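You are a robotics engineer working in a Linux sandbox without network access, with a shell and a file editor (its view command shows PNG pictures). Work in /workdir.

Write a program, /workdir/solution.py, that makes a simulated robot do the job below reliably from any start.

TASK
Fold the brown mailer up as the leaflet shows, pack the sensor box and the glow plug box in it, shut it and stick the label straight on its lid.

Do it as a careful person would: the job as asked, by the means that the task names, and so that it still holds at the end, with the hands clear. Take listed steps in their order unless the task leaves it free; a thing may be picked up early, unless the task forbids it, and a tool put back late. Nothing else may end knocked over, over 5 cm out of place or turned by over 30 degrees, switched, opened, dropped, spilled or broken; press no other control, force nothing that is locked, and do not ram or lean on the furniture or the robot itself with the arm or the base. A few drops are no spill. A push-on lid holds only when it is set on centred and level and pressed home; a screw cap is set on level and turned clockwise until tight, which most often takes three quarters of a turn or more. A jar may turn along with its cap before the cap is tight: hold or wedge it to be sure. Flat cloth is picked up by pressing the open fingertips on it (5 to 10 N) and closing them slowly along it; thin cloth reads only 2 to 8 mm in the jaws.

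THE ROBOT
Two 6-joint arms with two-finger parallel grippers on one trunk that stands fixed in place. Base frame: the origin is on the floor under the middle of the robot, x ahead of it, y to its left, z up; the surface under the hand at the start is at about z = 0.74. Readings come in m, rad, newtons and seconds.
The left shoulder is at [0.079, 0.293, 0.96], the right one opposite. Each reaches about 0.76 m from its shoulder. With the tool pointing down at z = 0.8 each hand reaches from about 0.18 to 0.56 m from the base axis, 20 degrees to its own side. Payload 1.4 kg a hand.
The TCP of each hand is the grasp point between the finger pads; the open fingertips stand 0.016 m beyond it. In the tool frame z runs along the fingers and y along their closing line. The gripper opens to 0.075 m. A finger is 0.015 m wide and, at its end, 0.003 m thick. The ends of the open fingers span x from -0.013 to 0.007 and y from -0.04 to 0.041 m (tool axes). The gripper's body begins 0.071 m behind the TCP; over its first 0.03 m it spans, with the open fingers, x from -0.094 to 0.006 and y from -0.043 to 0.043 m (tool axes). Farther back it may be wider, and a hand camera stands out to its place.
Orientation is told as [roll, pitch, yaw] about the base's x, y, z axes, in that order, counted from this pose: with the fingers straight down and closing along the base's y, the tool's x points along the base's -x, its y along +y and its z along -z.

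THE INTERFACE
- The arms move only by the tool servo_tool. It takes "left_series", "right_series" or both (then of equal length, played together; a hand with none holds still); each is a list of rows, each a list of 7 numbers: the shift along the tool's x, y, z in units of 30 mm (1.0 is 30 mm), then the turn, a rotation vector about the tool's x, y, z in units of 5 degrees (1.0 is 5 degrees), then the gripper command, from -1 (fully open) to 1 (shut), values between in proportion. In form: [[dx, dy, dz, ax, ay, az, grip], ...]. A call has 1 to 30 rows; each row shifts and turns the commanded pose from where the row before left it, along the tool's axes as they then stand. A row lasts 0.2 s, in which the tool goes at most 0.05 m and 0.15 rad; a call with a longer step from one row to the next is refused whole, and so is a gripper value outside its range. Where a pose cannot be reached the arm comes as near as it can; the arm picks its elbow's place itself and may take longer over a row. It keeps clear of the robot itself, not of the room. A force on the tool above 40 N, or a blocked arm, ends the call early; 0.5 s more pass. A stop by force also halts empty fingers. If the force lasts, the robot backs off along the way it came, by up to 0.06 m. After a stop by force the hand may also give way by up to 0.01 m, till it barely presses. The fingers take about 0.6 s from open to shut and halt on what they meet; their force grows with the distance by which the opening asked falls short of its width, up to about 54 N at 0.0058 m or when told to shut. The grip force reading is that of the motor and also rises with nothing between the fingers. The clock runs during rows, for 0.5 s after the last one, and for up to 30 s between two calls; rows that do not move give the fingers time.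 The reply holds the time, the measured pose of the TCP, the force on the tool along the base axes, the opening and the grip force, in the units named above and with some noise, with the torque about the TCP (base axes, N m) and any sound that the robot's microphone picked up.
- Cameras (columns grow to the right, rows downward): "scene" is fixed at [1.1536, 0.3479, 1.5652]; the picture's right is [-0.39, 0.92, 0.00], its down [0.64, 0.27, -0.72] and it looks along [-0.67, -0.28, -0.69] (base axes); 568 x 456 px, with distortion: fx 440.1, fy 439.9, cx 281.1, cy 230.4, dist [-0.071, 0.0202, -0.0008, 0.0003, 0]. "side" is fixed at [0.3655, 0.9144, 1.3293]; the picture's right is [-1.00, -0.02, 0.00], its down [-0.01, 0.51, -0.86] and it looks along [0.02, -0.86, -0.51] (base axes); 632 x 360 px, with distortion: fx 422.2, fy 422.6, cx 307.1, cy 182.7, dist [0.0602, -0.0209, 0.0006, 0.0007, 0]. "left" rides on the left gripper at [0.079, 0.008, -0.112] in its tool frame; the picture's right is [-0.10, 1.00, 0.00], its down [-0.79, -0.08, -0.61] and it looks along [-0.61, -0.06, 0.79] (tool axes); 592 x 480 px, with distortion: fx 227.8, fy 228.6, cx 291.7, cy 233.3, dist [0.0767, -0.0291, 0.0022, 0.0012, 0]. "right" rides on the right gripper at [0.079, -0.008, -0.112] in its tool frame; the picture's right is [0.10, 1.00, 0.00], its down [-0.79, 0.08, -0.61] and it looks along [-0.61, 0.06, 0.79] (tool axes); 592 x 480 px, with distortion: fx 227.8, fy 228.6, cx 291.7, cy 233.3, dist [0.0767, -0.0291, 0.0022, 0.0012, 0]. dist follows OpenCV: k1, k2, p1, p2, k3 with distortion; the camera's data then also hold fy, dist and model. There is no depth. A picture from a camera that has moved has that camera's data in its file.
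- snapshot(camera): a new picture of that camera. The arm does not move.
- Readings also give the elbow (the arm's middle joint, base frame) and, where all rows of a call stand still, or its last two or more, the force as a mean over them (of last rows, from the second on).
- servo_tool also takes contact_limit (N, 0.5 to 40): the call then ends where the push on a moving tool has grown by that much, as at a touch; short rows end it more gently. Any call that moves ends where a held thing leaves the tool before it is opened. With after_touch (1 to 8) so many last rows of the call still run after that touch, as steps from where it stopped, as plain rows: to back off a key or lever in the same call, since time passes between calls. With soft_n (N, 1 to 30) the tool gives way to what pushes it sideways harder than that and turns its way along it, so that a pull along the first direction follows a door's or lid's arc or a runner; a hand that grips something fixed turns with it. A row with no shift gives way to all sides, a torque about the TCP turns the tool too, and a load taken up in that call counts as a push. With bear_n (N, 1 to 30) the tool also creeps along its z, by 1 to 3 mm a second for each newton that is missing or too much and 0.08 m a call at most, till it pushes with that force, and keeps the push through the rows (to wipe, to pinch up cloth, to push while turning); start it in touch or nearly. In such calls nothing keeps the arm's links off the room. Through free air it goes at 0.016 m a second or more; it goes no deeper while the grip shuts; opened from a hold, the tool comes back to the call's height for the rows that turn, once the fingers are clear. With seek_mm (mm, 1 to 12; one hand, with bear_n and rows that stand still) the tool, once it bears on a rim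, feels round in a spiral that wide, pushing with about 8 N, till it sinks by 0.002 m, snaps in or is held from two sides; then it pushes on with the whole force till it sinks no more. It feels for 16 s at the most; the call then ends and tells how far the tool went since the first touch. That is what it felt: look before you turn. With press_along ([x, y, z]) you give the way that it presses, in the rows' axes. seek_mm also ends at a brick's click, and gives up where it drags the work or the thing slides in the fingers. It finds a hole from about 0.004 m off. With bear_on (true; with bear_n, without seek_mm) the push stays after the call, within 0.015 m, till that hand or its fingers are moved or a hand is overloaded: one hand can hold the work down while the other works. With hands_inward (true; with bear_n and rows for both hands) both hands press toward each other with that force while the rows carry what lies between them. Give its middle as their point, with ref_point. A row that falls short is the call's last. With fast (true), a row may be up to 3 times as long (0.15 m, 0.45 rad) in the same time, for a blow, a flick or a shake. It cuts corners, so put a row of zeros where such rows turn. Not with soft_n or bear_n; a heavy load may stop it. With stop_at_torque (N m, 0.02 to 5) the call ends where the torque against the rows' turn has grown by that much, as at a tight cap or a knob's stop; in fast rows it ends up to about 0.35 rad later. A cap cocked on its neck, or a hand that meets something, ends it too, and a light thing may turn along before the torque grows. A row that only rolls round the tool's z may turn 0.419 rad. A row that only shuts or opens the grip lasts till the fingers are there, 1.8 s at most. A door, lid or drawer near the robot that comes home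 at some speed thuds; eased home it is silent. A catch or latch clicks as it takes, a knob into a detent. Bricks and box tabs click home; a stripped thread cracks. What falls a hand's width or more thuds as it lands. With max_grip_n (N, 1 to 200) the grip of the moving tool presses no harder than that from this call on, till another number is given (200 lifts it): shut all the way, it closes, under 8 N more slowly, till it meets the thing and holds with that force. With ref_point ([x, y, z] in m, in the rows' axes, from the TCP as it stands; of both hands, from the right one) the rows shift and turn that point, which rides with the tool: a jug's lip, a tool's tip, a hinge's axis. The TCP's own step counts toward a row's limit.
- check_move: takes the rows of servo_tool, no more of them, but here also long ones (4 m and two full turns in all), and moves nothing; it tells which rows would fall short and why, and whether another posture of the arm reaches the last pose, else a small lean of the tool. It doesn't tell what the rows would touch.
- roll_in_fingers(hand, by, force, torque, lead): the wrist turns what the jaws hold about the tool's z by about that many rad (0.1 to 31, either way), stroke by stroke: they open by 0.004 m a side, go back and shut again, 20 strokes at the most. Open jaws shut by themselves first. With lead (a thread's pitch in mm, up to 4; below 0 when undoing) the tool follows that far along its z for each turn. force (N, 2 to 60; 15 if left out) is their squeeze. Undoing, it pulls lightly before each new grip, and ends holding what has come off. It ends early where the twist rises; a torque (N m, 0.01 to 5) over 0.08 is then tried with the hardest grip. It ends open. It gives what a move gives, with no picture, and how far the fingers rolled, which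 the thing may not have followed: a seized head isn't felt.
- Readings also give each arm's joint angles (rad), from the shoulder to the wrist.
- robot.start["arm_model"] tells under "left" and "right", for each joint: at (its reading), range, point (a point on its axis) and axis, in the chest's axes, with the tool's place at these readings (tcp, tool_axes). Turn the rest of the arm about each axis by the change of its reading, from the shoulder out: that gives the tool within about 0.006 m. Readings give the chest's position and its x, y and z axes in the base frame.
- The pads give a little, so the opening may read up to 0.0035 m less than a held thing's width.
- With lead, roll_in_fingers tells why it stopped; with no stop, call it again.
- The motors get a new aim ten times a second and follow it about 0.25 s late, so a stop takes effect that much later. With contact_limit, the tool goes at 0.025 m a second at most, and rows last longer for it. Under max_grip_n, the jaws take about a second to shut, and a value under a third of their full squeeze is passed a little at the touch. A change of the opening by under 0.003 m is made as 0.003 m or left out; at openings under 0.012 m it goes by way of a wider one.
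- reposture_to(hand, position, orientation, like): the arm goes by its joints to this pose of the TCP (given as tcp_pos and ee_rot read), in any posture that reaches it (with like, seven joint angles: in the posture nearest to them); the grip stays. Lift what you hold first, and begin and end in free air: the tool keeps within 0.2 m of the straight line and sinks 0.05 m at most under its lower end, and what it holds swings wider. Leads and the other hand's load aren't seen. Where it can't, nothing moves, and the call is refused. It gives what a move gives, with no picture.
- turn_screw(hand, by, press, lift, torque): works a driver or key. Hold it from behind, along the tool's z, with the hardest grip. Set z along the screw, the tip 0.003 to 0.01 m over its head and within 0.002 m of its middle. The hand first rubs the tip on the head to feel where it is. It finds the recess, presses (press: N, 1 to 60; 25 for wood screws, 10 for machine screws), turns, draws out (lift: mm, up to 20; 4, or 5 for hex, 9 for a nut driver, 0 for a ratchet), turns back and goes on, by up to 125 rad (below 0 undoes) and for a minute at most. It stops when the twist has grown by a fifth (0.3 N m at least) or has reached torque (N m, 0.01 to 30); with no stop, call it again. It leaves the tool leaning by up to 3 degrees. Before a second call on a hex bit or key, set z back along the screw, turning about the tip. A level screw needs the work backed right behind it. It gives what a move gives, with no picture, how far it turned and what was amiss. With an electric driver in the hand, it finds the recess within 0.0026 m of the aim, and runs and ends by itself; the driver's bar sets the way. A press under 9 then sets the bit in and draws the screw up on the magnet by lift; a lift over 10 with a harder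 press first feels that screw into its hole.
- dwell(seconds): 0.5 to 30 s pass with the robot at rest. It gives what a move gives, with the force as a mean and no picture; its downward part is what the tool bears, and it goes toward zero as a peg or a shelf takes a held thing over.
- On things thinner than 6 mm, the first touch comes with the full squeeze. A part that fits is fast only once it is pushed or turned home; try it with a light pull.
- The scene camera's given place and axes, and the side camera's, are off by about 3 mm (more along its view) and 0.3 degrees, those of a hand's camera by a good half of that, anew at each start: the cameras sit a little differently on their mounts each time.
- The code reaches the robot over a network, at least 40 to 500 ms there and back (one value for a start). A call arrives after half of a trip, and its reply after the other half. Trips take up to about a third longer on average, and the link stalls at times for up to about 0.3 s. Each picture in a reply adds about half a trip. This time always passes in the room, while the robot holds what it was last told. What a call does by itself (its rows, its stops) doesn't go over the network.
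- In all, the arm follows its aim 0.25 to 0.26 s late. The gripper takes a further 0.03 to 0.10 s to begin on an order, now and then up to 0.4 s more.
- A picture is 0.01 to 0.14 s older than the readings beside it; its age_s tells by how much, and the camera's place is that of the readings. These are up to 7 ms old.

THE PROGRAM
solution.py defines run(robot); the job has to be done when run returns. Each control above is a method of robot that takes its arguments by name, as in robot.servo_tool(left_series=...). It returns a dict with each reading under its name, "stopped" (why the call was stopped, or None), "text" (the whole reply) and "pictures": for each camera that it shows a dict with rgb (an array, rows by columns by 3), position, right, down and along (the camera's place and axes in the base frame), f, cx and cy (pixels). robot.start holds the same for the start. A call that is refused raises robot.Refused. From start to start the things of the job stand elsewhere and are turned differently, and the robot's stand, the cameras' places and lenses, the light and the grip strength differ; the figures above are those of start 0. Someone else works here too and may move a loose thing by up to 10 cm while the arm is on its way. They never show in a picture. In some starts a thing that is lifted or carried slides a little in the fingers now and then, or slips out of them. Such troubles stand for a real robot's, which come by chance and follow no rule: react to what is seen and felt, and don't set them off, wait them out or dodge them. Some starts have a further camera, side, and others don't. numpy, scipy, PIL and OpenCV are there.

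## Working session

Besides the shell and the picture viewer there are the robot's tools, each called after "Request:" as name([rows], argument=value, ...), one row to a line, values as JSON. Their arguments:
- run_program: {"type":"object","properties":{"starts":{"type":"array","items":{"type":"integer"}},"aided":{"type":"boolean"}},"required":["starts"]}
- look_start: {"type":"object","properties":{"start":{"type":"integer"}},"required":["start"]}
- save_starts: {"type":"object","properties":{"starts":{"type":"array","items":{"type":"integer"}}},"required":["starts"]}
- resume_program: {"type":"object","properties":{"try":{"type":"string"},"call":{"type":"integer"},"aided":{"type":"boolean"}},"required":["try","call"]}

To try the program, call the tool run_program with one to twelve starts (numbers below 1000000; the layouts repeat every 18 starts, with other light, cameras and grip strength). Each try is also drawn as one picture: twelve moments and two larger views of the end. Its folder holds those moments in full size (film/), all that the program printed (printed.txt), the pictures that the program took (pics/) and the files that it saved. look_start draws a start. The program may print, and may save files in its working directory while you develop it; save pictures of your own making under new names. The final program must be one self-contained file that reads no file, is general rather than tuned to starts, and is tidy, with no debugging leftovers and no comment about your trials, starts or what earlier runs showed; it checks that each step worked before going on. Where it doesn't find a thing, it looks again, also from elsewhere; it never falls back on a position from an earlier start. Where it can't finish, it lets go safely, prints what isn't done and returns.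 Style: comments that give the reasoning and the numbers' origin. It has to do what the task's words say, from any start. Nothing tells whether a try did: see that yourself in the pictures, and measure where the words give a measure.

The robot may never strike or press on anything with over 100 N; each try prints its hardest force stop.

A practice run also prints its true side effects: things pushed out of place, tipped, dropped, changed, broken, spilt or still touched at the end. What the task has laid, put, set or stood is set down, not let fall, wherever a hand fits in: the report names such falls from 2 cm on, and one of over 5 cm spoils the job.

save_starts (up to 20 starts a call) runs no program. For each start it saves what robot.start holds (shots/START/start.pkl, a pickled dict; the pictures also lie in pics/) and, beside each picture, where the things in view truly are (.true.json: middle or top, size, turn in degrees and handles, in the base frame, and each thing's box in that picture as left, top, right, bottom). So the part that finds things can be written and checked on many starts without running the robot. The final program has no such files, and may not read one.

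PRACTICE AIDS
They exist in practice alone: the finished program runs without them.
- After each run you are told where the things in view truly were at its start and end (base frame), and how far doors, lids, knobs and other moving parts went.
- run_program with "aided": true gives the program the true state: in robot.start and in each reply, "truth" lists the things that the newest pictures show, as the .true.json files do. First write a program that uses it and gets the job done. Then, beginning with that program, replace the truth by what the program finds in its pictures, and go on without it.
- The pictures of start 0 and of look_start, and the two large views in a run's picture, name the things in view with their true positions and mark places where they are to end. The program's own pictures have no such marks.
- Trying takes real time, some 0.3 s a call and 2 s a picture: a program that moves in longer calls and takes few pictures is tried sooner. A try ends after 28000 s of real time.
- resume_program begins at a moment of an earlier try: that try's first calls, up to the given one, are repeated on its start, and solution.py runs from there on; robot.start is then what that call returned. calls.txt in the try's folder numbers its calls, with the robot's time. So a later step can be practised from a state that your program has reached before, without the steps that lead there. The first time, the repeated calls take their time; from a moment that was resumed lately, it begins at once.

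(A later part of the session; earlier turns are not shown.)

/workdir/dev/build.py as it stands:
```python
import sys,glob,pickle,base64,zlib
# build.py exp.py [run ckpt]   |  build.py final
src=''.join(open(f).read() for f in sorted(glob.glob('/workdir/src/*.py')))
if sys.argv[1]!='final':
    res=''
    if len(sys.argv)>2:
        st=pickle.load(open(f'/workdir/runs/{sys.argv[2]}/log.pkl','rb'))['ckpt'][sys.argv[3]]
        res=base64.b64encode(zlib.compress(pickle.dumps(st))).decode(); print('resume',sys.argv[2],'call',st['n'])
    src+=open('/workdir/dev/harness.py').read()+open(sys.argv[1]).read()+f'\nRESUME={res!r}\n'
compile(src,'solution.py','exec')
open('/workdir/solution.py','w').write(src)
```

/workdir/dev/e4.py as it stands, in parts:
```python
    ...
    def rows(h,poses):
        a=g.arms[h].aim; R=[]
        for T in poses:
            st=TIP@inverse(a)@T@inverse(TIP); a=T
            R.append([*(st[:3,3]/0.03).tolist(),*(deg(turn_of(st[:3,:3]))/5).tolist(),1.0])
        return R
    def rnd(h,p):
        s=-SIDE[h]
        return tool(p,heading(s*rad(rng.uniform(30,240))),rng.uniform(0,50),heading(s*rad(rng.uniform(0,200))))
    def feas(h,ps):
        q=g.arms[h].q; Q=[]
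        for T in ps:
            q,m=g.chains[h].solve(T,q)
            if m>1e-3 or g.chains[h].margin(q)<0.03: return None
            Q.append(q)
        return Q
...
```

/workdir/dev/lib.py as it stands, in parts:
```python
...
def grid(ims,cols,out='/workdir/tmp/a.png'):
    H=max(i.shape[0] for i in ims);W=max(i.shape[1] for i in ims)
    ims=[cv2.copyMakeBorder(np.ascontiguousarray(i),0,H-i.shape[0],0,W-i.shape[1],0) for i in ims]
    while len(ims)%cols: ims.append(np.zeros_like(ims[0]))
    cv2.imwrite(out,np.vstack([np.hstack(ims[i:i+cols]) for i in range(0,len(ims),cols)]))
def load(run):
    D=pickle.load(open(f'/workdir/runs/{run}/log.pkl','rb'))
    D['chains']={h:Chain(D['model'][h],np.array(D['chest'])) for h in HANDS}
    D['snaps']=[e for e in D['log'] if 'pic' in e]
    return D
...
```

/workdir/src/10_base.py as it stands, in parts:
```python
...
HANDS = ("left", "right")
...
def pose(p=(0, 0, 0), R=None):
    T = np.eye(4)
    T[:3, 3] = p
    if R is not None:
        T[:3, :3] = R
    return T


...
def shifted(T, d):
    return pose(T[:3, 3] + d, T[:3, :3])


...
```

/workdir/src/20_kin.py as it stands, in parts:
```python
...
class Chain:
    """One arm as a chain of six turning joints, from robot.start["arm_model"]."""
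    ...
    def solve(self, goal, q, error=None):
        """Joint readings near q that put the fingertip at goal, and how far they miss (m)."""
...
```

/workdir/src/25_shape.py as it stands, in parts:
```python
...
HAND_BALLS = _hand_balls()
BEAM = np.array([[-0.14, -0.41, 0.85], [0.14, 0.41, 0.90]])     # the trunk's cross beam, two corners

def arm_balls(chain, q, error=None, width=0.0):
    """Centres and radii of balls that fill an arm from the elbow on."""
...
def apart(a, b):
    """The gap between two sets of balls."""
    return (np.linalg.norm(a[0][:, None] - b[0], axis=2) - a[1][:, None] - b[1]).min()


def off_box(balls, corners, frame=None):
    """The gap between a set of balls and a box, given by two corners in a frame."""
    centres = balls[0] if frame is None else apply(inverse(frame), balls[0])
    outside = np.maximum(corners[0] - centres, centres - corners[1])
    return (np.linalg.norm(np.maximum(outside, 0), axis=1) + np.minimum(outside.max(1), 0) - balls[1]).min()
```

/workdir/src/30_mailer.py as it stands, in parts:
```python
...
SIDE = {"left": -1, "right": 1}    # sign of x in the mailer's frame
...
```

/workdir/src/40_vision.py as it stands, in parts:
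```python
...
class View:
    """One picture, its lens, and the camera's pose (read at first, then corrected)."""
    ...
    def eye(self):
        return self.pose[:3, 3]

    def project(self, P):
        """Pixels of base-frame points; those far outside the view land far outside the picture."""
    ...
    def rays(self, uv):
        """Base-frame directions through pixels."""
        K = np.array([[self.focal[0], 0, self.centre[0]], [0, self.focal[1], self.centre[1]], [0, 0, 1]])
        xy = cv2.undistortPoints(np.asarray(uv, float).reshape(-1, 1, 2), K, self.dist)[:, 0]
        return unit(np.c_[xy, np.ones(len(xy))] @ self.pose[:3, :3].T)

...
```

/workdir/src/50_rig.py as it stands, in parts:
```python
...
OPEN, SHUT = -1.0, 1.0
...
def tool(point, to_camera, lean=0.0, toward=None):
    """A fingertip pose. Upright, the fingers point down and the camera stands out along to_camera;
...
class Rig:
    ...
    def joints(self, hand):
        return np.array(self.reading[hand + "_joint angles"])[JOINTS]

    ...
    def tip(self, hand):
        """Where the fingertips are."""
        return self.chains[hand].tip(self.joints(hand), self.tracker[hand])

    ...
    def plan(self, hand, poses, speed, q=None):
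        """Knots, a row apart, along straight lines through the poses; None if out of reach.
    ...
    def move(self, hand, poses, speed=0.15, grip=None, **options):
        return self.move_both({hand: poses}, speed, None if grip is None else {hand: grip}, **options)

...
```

```bash
cd /workdir; cat > tmp/t4.py <<'E'
import sys; sys.path.insert(0,'dev')
from lib import *
ims=[]
for i in (9,8,2,3):
    s=pickle.load(open(f'shots/{i}/start.pkl','rb')); v=View('scene',s['pictures']['scene'],None)
    im=(255*(v.rgb[:,:,::-1]/255.)**0.6).astype('u1').copy(); B=np.array([[-0.14,-0.42,0.83],[0.14,0.42,0.893]])
    import itertools
    for a in itertools.product((0,1),repeat=3):
        for k in range(3):
            if a[k]==0:
                b=list(a);b[k]=1; P=np.linspace(B[a,(0,1,2)],B[b,(0,1,2)],20); cv2.polylines(im,[(v.project(P)*8).astype('i4')],False,(0,0,255),1,cv2.LINE_AA,3)
    ch={h:Chain(s['arm_model'][h],np.array(s['chest position'])) for h in HANDS}
    c,r=arm_balls(ch['right'],ch['right'].at,width=0.075)
    for p,rr in zip(c[-21:],r[-21:]): cv2.circle(im,tuple(v.project(p).astype(int)),int(rr*v.focal[0]/((p-v.eye)@v.pose[:3,2])),(0,255,0),1)
    ims.append(cv2.resize(im,None,fx=1.3,fy=1.3))
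grid(ims,2)
E
python3 tmp/t4.py
```

```text
(no output)
```

View /workdir/tmp/a.png

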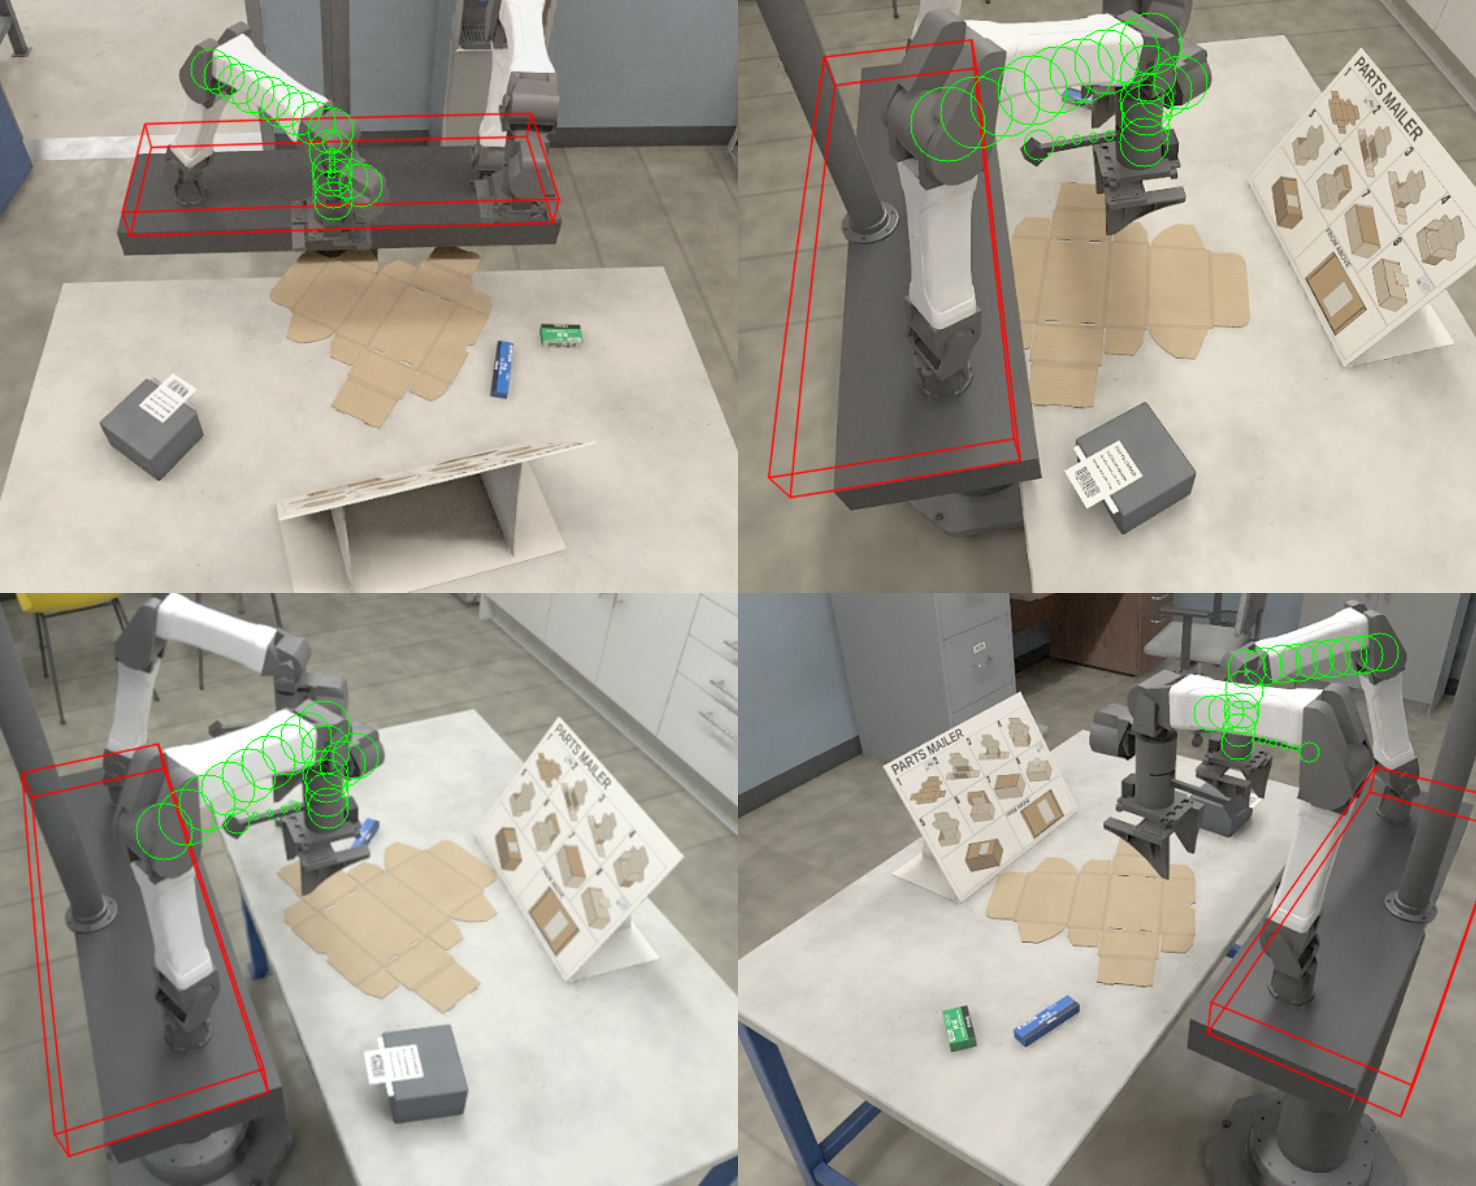

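```bash
cd /workdir; cat > tmp/t4.py <<'E'
import sys; sys.path.insert(0,'dev')
from lib import *
def V(i,c='scene'):
    s=pickle.load(open(f'shots/{i}/start.pkl','rb')); return View(c,s['pictures'][c],None)
def tri(*obs):
    A=np.zeros((3,3));b=np.zeros(3)
    for v,uv in obs:
        d=V(v).rays([np.array(uv)/1.3])[0]; M=np.eye(3)-np.outer(d,d); A+=M;b+=M@V(v).eye
    return np.linalg.solve(A,b)
np.set_printoptions(precision=3)
print(tri((9,(117,233)),(8,(301,460)),(2,(283,494))),tri((9,(119,254)),(8,(303,477))),tri((9,(136,160)),(8,(96,490)),(2,(113,540))))
E
python3 tmp/t4.py
python3 - <<'E'
s=open('/workdir/dev/e4.py').read()
i=s.index('    n=0')
s=s[:i]+'''    for k in range(12):
        h,o=('left','right') if k%2 else ('right','left'); s=-SIDE[h]
        g.move(h,tool([0.36,s*0.3,0.88],-X))
        while True:
            T=rnd(o,[rng.uniform(0.36,0.42),0,0.82])
            if feas(o,[T]) and g.plan(o,[T],0.2): break
        g.move(o,T,0.2,grip=SHUT); n=0
        while n<25:
            T2=rnd(h,T[:3,3]+rng.uniform(-0.05,0.05,3)); P=[shifted(T2,Y*s*d) for d in np.linspace(0.22,-0.02,30)]; Q=feas(h,P)
            if Q is None: continue
            r=g.robot.check_move(**{h+'_series':rows(h,P)}); n+=1
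            out.append((h,Q,o,g.joints(o),r['text']))
    pickle.dump(out,open('probe.pkl','wb'))
'''
open('/workdir/dev/e4.py','w').write(s)
E
python3 dev/build.py dev/e4.py 005_start5 cal
```

```text
[ 0.162 -0.435  0.857] [ 0.165 -0.44   0.807] [-0.072 -0.431  0.857]
resume 005_start5 call 27
```

Request:
resume_program(try="005_start5", call=27)

```text
start 5: the program ran to its end; ended at 232 s after 324 calls; force stops 0; side effects: none; picture: runs/008_start5/film.png
truly, at the start (base frame, m): brown mailer middle [0.344, 0.004, 0.741], turned -88.0 degrees; sensor box middle [0.43, 0.476, 0.75], turned -87.0 degrees; brown mailer inside top [0.348, 0.004, 0.743], turned -88.0 degrees; glow plug box middle [0.455, 0.292, 0.749], turned 173.0 degrees; label middle [0.396, -0.409, 0.815], turned -106.0 degrees; brown mailer left inner wall middle [0.337, 0.204, 0.741], turned to 0.0 degrees (shut 90.0, open 0.0); brown mailer left wall top middle [0.338, 0.168, 0.741], turned to 0.0 degrees (shut 90.0, open 0.0); brown mailer front wall middle [0.257, 0.001, 0.741], turned to 0.0 degrees (shut 90.0, open 0.0); brown mailer right front ear middle [0.261, -0.113, 0.741], turned to -0.0 degrees (shut 90.0, open 0.0); brown mailer left outer wall middle [0.34, 0.131, 0.741], turned to -0.0 degrees (shut 90.0, open 0.0); brown mailer right outer wall middle [0.348, -0.123, 0.741], turned to -0.0 degrees (shut 90.0, open 0.0); brown mailer left front ear middle [0.254, 0.115, 0.741], turned to -0.0 degrees (shut 90.0, open 0.0); brown mailer left back ear middle [0.426, 0.12, 0.741], turned to 0.0 degrees (shut 90.0, open 0.0); brown mailer right wall top middle [0.349, -0.16, 0.741], turned to 0.0 degrees (shut 90.0, open 0.0); brown mailer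 right inner wall middle [0.35, -0.196, 0.741], turned to 0.0 degrees (shut 90.0, open 0.0); brown mailer back wall middle [0.431, 0.007, 0.741], turned to -0.0 degrees (shut 90.0, open 0.0)
truly, at the end (base frame, m): brown mailer middle [0.344, 0.004, 0.741], turned -88.0 degrees; sensor box middle [0.43, 0.476, 0.75], turned -87.0 degrees; brown mailer inside top [0.348, 0.004, 0.743], turned -88.0 degrees; glow plug box middle [0.455, 0.292, 0.749], turned 173.0 degrees; label middle [0.396, -0.409, 0.815], turned -106.0 degrees; brown mailer back wall middle [0.431, 0.007, 0.741], turned to -0.0 degrees (shut 90.0, open 0.0); brown mailer right back ear middle [0.433, -0.107, 0.741], turned to 0.0 degrees (shut 90.0, open 0.0); brown mailer right outer wall middle [0.348, -0.123, 0.741], turned to -0.0 degrees (shut 90.0, open 0.0); brown mailer lid middle [0.517, 0.009, 0.741], turned to -0.0 degrees (shut 90.0, open 0.0); brown mailer left back ear middle [0.426, 0.12, 0.741], turned to 0.0 degrees (shut 90.0, open 0.0); brown mailer front wall middle [0.257, 0.001, 0.741], turned to 0.0 degrees (shut 90.0, open 0.0); brown mailer left outer wall middle [0.34, 0.131, 0.741], turned to -0.0 degrees (shut 90.0, open 0.0); brown mailer right lid wing middle [0.52, -0.097, 0.741], turned to 0.0 degrees (shut 90.0, open 0.0); brown mailer right wall top middle [0.349, -0.16, 0.741], turned to 0.0 degrees (shut 90.0, open 0.0); brown mailer left inner wall middle [0.337, 0.204, 0.741], turned to 0.0 degrees (shut 90.0, open 0.0); brown mailer right front ear middle [0.261, -0.113, 0.741], turned to -0.0 degrees (shut 90.0, open 0.0)
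truly, parts that move: brown mailer left inner wall turns from 90 (shut) to 0 (open) degrees: 0 at the start, 0 to 0 on the way, 0 at the end; brown mailer left wall top turns from 90 (shut) to 0 (open) degrees: 0 at the start, 0 to 0 on the way, 0 at the end; brown mailer front wall turns from 90 (shut) to 0 (open) degrees: 0 at the start, 0 to 0 on the way, 0 at the end; brown mailer right front ear turns from 90 (shut) to 0 (open) degrees: -0 at the start, -0 to -0 on the way, -0 at the end; brown mailer left outer wall turns from 90 (shut) to 0 (open) degrees: -0 at the start, -0 to -0 on the way, -0 at the end; brown mailer right outer wall turns from 90 (shut) to 0 (open) degrees: -0 at the start, -0 to -0 on the way, -0 at the end; brown mailer left front ear turns from 90 (shut) to 0 (open) degrees: -0 at the start, -0 to -0 on the way, -0 at the end; brown mailer left back ear turns from 90 (shut) to 0 (open) degrees: 0 at the start, 0 to 0 on the way, 0 at the end
== ckpt end call 351 t=224
```

```bash
cd /workdir; cat > tmp/t5.py <<'E'
import sys; sys.path.insert(0,'dev')
from lib import *
import re
D=load('005_start5'); K=D['chains']; out=pickle.load(open('runs/007_start5/probe.pkl','rb'))
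B=np.array([[-.08,-.435,0.807],[0.163,.435,0.857]]); rows=[]
parts=dict(f=slice(0,9),pl=slice(9,30),wr=slice(30,33),cam=slice(33,38),fore=slice(38,47),j5=slice(47,51))
for Q,t in out:
    m=[(int(a),b) for a,b in re.findall(r'\(row (\d+): the arm would meet the (other arm|robot)',t)]
    if len(Q)==1 and m and min(m)[0]>2:
        h=list(Q)[0]; k=min(m)[0]; q=(Q[h][k-2]+Q[h][k-1])/2; c,r=arm_balls(K[h],q)
        rows.append([off_box((c[s],r[s]),B)*1000 for s in parts.values()]+list(K[h].tip(q)[:3,3]*1000)+list(c[37]*1000))
rows=np.array(rows); print(list(parts)); print(np.percentile(rows[:,:6],[0,5,25,50],axis=0)); pc=[0,5,25,50,75,95,100]
print(np.percentile(rows[:,:6].min(1),pc)); print(rows[np.argsort(rows[:,:6].min(1))][-12::2].round().astype(int))
out=pickle.load(open('runs/008_start5/probe.pkl','rb')); R=[];free=[]
import collections; by=collections.defaultdict(list)
for h,Q,o,qo,t in out:
    m=[(int(a),b) for a,b in re.findall(r'\(row (\d+): the arm would meet the (other arm|robot)',t)]
    b=arm_balls(K[o],qo)
    if m and min(m)[0]>2 and m[0][1]=='other arm':
        k=min(m)[0]; a=arm_balls(K[h],(Q[k-2]+Q[k-1])/2)
        d={(p,pp):apart((a[0][s],a[1][s]),(b[0][ss],b[1][ss])) for p,s in parts.items() for pp,ss in parts.items()}
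        kk=min(d,key=d.get); by[tuple(sorted(kk))].append(d[kk]*1000); R.append(d[kk]*1000)
    elif not m: free.append(min(apart(arm_balls(K[h],q),b) for q in Q[::2])*1000)
print(len(R),np.percentile(R,pc),len(free),np.percentile(free,pc) if free else '')
for k,v in by.items(): print(k,len(v),np.percentile(v,[0,25,50,75,100]))
E
python3 tmp/t5.py
```

```text
['f', 'pl', 'wr', 'cam', 'fore', 'j5']
[[ -6.03 -14.46   6.2   -8.27  93.54  33.85]
 [ -4.61 -11.96  18.61  -5.64 110.64  49.98]
 [ -0.93  -7.55  30.66  18.68 129.52  71.24]
 [  5.85   5.96  46.08  47.13 154.31  92.23]]
[-14.46 -11.96  -7.95  -4.37   0.17   8.59  49.81]
[[   9    4   39   84  169   98  192  -76  799  245    6  927]
 [   5   10   49   16  114   77  150   44  748  134  110  894]
 [  12    6   40   91  171   99  212  -39  801  288   28  926]
 [   7   20   67   71  173  109  171 -336  792  154 -364  949]
 [  63   56   98   37  185  130  261  238  840  118  253  913]
 [  42   70  111   98  226  160  212  242  844  135  298  974]]
244 [-38.19 -27.31 -18.67  -8.15   4.91  17.18  29.6 ] 45 [-40.73 -30.78 -23.22 -11.     1.6   29.21  33.29]
('pl', 'pl') 157 [-31.38 -20.43 -11.54   4.01  27.95]
('cam', 'pl') 21 [-18.53 -10.91  -5.48   0.55  16.38]
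('j5', 'pl') 9 [-1.52  1.72  7.07 15.66 17.24]
('cam', 'j5') 10 [-15.86 -11.63  -8.46   1.6   11.49]
('cam', 'wr') 13 [-30.51 -26.02 -19.58 -13.59  11.32]
('j5', 'j5') 9 [ 4.16 12.2  14.87 19.45 29.6 ]
('fore', 'j5') 2 [ 9.1  13.29 17.49 21.69 25.88]
('fore', 'fore') 1 [-8.47 -8.47 -8.47 -8.47 -8.47]
('pl', 'wr') 13 [-38.19 -19.37  -8.19  -1.67  15.88]
('f', 'pl') 9 [-23.76 -20.9  -13.42  -3.48   7.8 ]
```

```bash
cd /workdir; sed -i 's/BEAM = np.array(\[\[-0.14, -0.41, 0.85\], \[0.14, 0.41, 0.90\]\])/BEAM = np.array([[-0.08, -0.435, 0.807], [0.163, 0.435, 0.857]])/' src/25_shape.py; cat > tmp/t6.py <<'E'
import sys; sys.path.insert(0,'dev')
from lib import *
ims=[];S=300
for i in range(18):
    s=pickle.load(open(f'shots/{i}/start.pkl','rb')); v=View('scene',s['pictures']['scene'],None)
    y,x=np.meshgrid(np.arange(0.65*S,-0.65*S,-1)/S,np.arange(0.95*S,0.05*S,-1)/S)
    uv=v.project(np.dstack([x,y,0*x+0.74])).astype('f4'); im=cv2.remap(v.rgb[:,:,::-1],uv[...,0],uv[...,1],cv2.INTER_LINEAR)
    for a in np.arange(0.1,0.95,0.1):
        for b in np.arange(-0.6,0.65,0.1): cv2.circle(im,(int((0.65-b)*S),int((0.95-a)*S)),1+(abs(b)<0.01 and abs(a-0.4)<0.01)*2,(0,0,255),-1)
    cv2.putText(im,str(i),(5,20),0,0.7,(0,255,0),2); ims.append(im)
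grid(ims,4)
E
python3 tmp/t6.py
```

```text
(no output)
```

View /workdir/tmp/a.png

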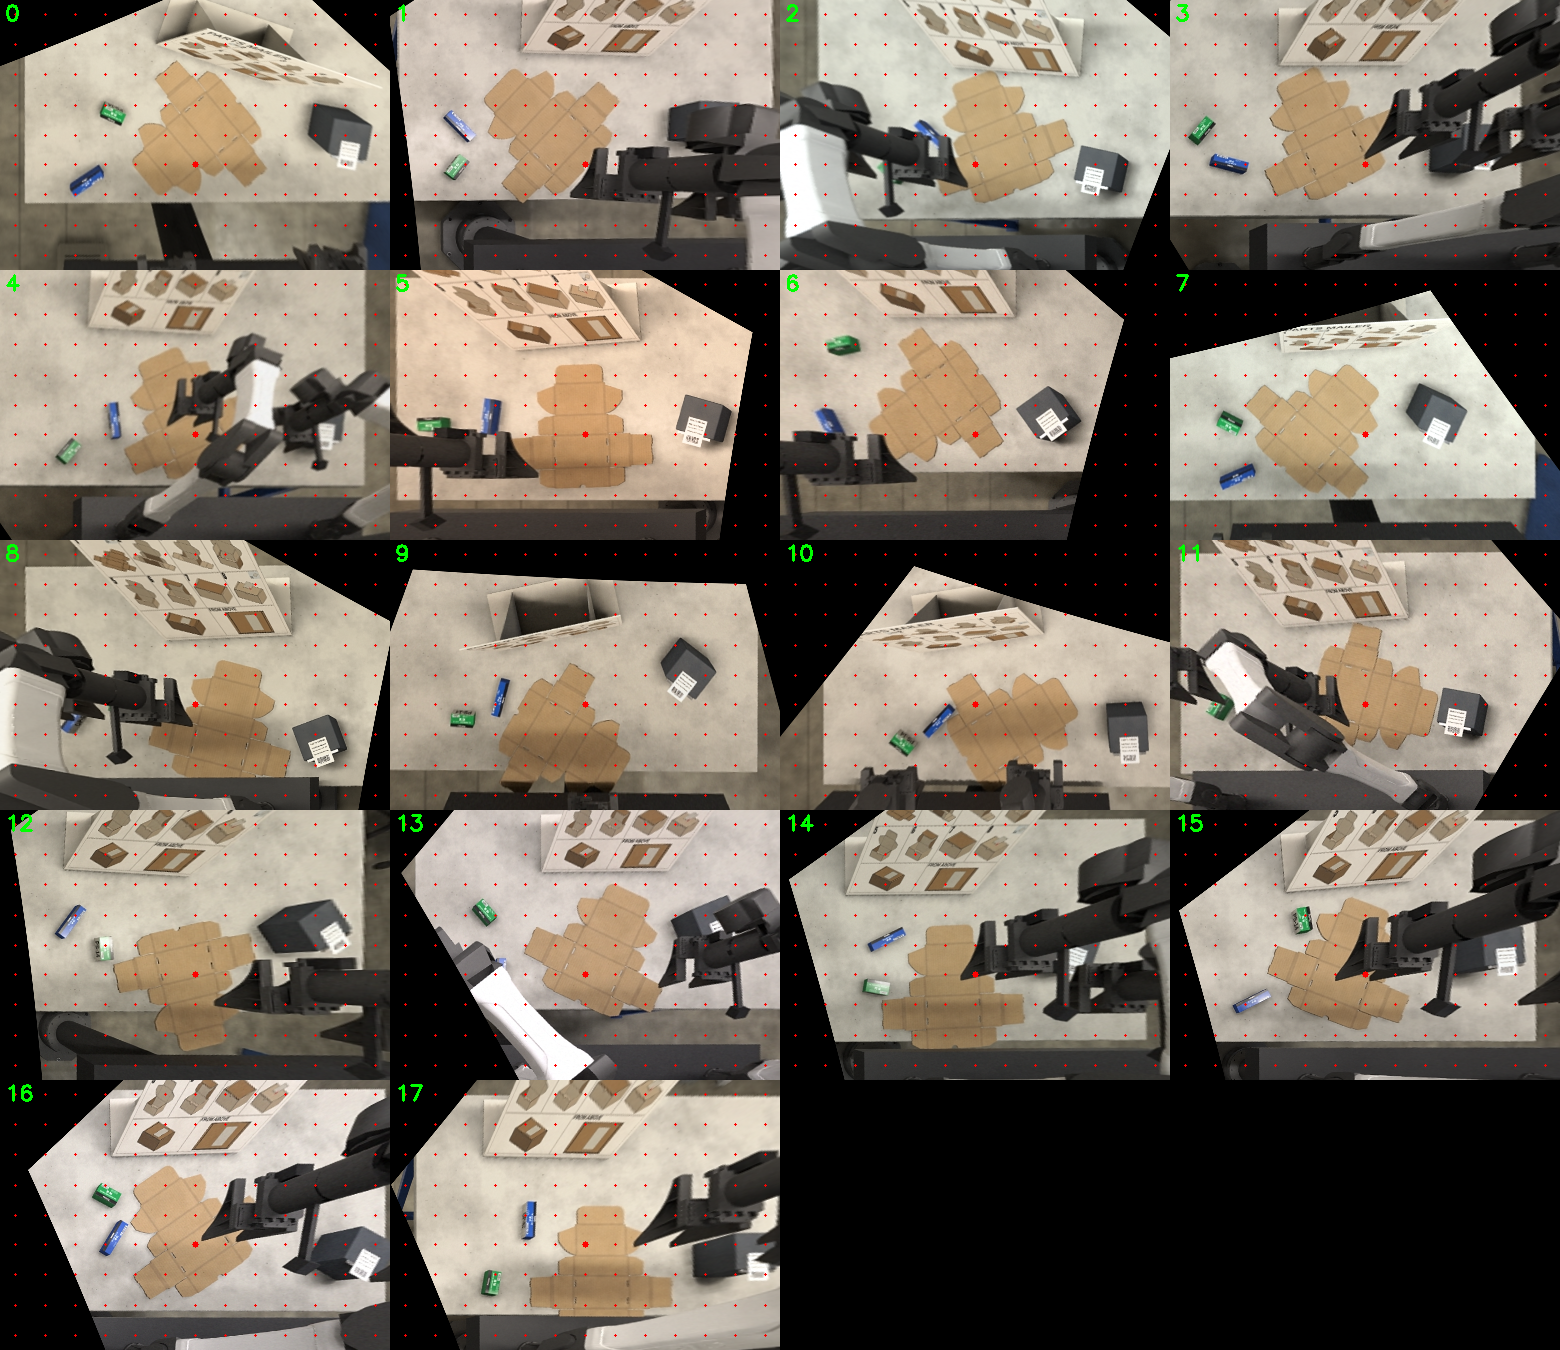

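```bash
cd /workdir && ls && wc -l src/*.py dev/*.py && cat src/10_base.py src/20_kin.py src/25_shape.py
```

```text
dev
pics
runs
shots
solution.py
src
start0
tmp
   80 src/10_base.py
   87 src/20_kin.py
   51 src/25_shape.py
   85 src/30_mailer.py
  308 src/40_vision.py
  159 src/50_rig.py
   57 dev/base0.py
   11 dev/build.py
   23 dev/e1.py
   27 dev/e2.py
   17 dev/e3.py
   32 dev/e4.py
   56 dev/fit0.py
   65 dev/harness.py
   36 dev/kin.py
   25 dev/lib.py
   10 dev/mont.py
   15 dev/show.py
   15 dev/vis0.py
 1159 total
import cv2
import numpy as np
from scipy.ndimage import map_coordinates
from scipy.spatial.transform import Rotation

HANDS = ("left", "right")
TABLE = 0.740                      # height of the table top, from the robot's description
X, Y, Z = np.eye(3)
DOWN = np.diag([-1.0, 1.0, -1.0])  # tool axes at roll = pitch = yaw = 0
rad, deg = np.radians, np.degrees


class Failed(Exception):
    """A step could not be done; the text says which."""


# ------------------------------------------------------------------ geometry

def unit(v):
    v = np.asarray(v, float)
    return v / np.maximum(np.linalg.norm(v, axis=-1, keepdims=True), 1e-12)


def turn(w):
    """Rotation matrix of a rotation vector."""
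    return cv2.Rodrigues(np.asarray(w, float))[0]


def turn_of(R):
    """Rotation vector of a rotation matrix."""
    return Rotation.from_matrix(R).as_rotvec()


def pose(p=(0, 0, 0), R=None):
    T = np.eye(4)
    T[:3, 3] = p
    if R is not None:
        T[:3, :3] = R
    return T


def about(point, w):
    """The rigid motion that turns by the rotation vector w about a point."""
    R = turn(w)
    return pose(point - R @ point, R)


def inverse(T):
    return pose(-T[:3, :3].T @ T[:3, 3], T[:3, :3].T)


def apply(T, P):
    return np.asarray(P, float) @ T[:3, :3].T + T[:3, 3]


def shifted(T, d):
    return pose(T[:3, 3] + d, T[:3, :3])


def between(A, B, t):
    """The pose a share t of the way from A to B."""
    R = A[:3, :3] @ turn(t * turn_of(A[:3, :3].T @ B[:3, :3]))
    return pose(A[:3, 3] + t * (B[:3, 3] - A[:3, 3]), R)


def gap(A, B):
    """Distance and angle between two poses."""
    return np.linalg.norm(A[:3, 3] - B[:3, 3]), np.linalg.norm(turn_of(A[:3, :3].T @ B[:3, :3]))


def heading(a):
    return np.array([np.cos(a), np.sin(a), 0.0])


def wrap(a, period=2 * np.pi):
    return (a + period / 2) % period - period / 2


def mm(*v):
    return np.array(v, float) / 1000


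# ------------------------------------------------------------------ kinematics

JOINTS = [0, 1, 3, 4, 5, 6]        # the third of the seven listed joints is fixed
TIP = pose([0, 0, 0.016])          # fingertips in the tool frame; all hand poses below are of this point
LINK_KG = np.array([0, 1.2, 0.8, 0.4, 0.35, 0.8])   # rough masses, only to give the sag its shape

# What separates an arm's readings from where it truly is, with the spread expected of each term:
# joint zero errors, tilt and shift of the arm's foot, sag of joints 2 to 5 per N m of gravity
# load, and the seat of the hand camera (turn, shift).
ARM_SPREAD = np.r_[[0.012, 0.025, 0.03, 0.045, 0.03, 0.03], [0.02, 0.02, 0.001], [0.005] * 3,
                   [0.001, 0.003, 0.015, 0.015], [0.004] * 3, [0.0018] * 3]
NO_ERROR = np.zeros(len(ARM_SPREAD))


class Chain:
    """One arm as a chain of six turning joints, from robot.start["arm_model"]."""

    def __init__(self, model, chest):
        self.at = np.array(model["at"])[JOINTS]
        self.range = np.array(model["range"])[JOINTS]
        self.point = np.array(model["point"])[JOINTS] + chest
        self.axis = unit(np.array(model["axis"])[JOINTS])
        axes = Rotation.from_matrix(np.array(model["tool_axes"]).T).as_matrix()
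        self.tool = pose(np.array(model["tcp"]) + chest, axes) @ TIP
        self.rest_load = self.load(self.at)

    def links(self, q):
        """Fingertip pose, and a point and the direction of each joint's axis."""
        R, t = np.eye(3), np.zeros(3)
        points, axes = np.empty((6, 3)), np.empty((6, 3))
        for i in range(6):
            points[i], axes[i] = R @ self.point[i] + t, R @ self.axis[i]
            R = R @ turn(self.axis[i] * (q[i] - self.at[i]))
            t = points[i] - R @ self.point[i]
        return pose(t, R) @ self.tool, points, axes

    def load(self, q):
        """Gravity's torque on each joint."""
        T, points, axes = self.links(q)
        centres = np.vstack([points[1:], apply(T, [-0.044, 0, -0.135])])
        moment = np.cumsum((LINK_KG[:, None] * centres)[::-1], 0)[::-1]
        lever = moment - np.cumsum(LINK_KG[::-1])[::-1, None] * points
        return 9.8 * (axes[:, 1] * lever[:, 0] - axes[:, 0] * lever[:, 1])

    def offsets(self, q, error):
        sag = np.r_[0, error[12:16], 0] * (self.load(q) - self.rest_load)
        return error[:6] + sag

    def foot(self, error):
        return shifted(about(self.point[0], error[6:9]), error[9:12])

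    def tip(self, q, error=None):
        """Fingertip pose at joint readings q: as read, or the true one if the errors are given."""
        if error is None:
            return self.links(q)[0]
        return self.foot(error) @ self.links(q + self.offsets(q, error))[0]

    def jacobian(self, q):
        T, points, axes = self.links(q)
        return T, np.vstack([np.cross(axes, T[:3, 3] - points).T, axes.T])

    def solve(self, goal, q, error=None):
        """Joint readings near q that put the fingertip at goal, and how far they miss (m)."""
        q, offset = np.array(q, float), np.zeros(6)
        if error is not None:
            goal = inverse(self.foot(error)) @ goal
        weight = np.array([1, 1, 1, 0.2, 0.2, 0.2])   # 0.2 m, about the hand's length, weighs a radian
        for i in range(40):
            if error is not None and i in (0, 2, 6, 15):
                offset = self.offsets(q, error)
            T, J = self.jacobian(q + offset)
            miss = weight * np.r_[goal[:3, 3] - T[:3, 3], turn_of(goal[:3, :3] @ T[:3, :3].T)]
            if np.linalg.norm(miss) < 3e-5:
                break
            J = weight[:, None] * J
            step = np.linalg.solve(J.T @ J + 1e-4 * np.eye(6), J.T @ miss)
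            new = np.clip(q + step * min(1, 0.5 / np.abs(step).max()), *self.range.T)
            if np.abs(new - q).max() < 1e-4:
                break
            q = new
        return q, np.linalg.norm(miss)

    def margin(self, q):
        """Radians left to the nearest joint end."""
        return min((q - self.range[:, 0]).min(), (self.range[:, 1] - q).min())


# ------------------------------------------------------------------ the robot's shape

def _hand_balls():
    """Balls (x, y, z, radius in mm, from the fingertips) that fill a hand with its fingers shut.

    The outline was measured in pictures that one hand took of the other.
    """
    balls = [(2, 0, -5, 5), (-1, 0, -17, 9), (-1, 0, -33, 12), (-20, 0, -33, 10), (-38, 0, -50, 11)]
    balls += [(x, y, -55, 13) for x in (-1, -20) for y in (-7, 7)]                       # fingers
    balls += [(x, y, -83, 17) for x in (-80, -55, -28, -3) for y in (-31, -10, 10, 31)]  # slide plate
    balls += [(x, y, -66, 10) for x in (-86, -65) for y in (-14, 14)] + [(-82, 0, -110, 17)]
    balls += [(-44, 0, z, 31) for z in (-120, -145, -170)]                               # wrist
    balls += [(x, 0, -137, 7) for x in (0, 20, 40, 60)] + [(86, 0, -136, 19)]            # camera on its stalk
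    return np.array(balls, float) / 1000


HAND_BALLS = _hand_balls()
BEAM = np.array([[-0.08, -0.435, 0.807], [0.163, 0.435, 0.857]])     # the trunk's cross beam, two corners


def arm_balls(chain, q, error=None, width=0.0):
    """Centres and radii of balls that fill an arm from the elbow on."""
    if error is not None:
        q = q + chain.offsets(q, error)
    T, points, axes = chain.links(q)
    hand = HAND_BALLS.copy()
    if width:
        fingers = hand[:9]
        hand = np.vstack([fingers + [0, width / 2, 0, 0], fingers - [0, width / 2, 0, 0], hand[9:]])
    hub = points[4] + axes[4] * ((apply(T, [-0.044, 0, 0]) - points[4]) @ axes[4])
    out = unit(points[4] - hub)
    arm = [(p, 0.034) for p in np.linspace(points[2], points[3], 9)]
    arm += [(hub + out * d, 0.033) for d in (0, 0.03, 0.055)] + [((hub + points[3]) / 2, 0.033)]
    centres = np.vstack([apply(T, hand[:, :3]), [p for p, _ in arm]])
    if error is not None:
        centres = apply(chain.foot(error), centres)
    return centres, np.r_[hand[:, 3], [r for _, r in arm]]


def apart(a, b):
    """The gap between two sets of balls."""
    return (np.linalg.norm(a[0][:, None] - b[0], axis=2) - a[1][:, None] - b[1]).min()


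def off_box(balls, corners, frame=None):
    """The gap between a set of balls and a box, given by two corners in a frame."""
    centres = balls[0] if frame is None else apply(inverse(frame), balls[0])
    outside = np.maximum(corners[0] - centres, centres - corners[1])
    return (np.linalg.norm(np.maximum(outside, 0), axis=1) + np.minimum(outside.max(1), 0) - balls[1]).min()
```

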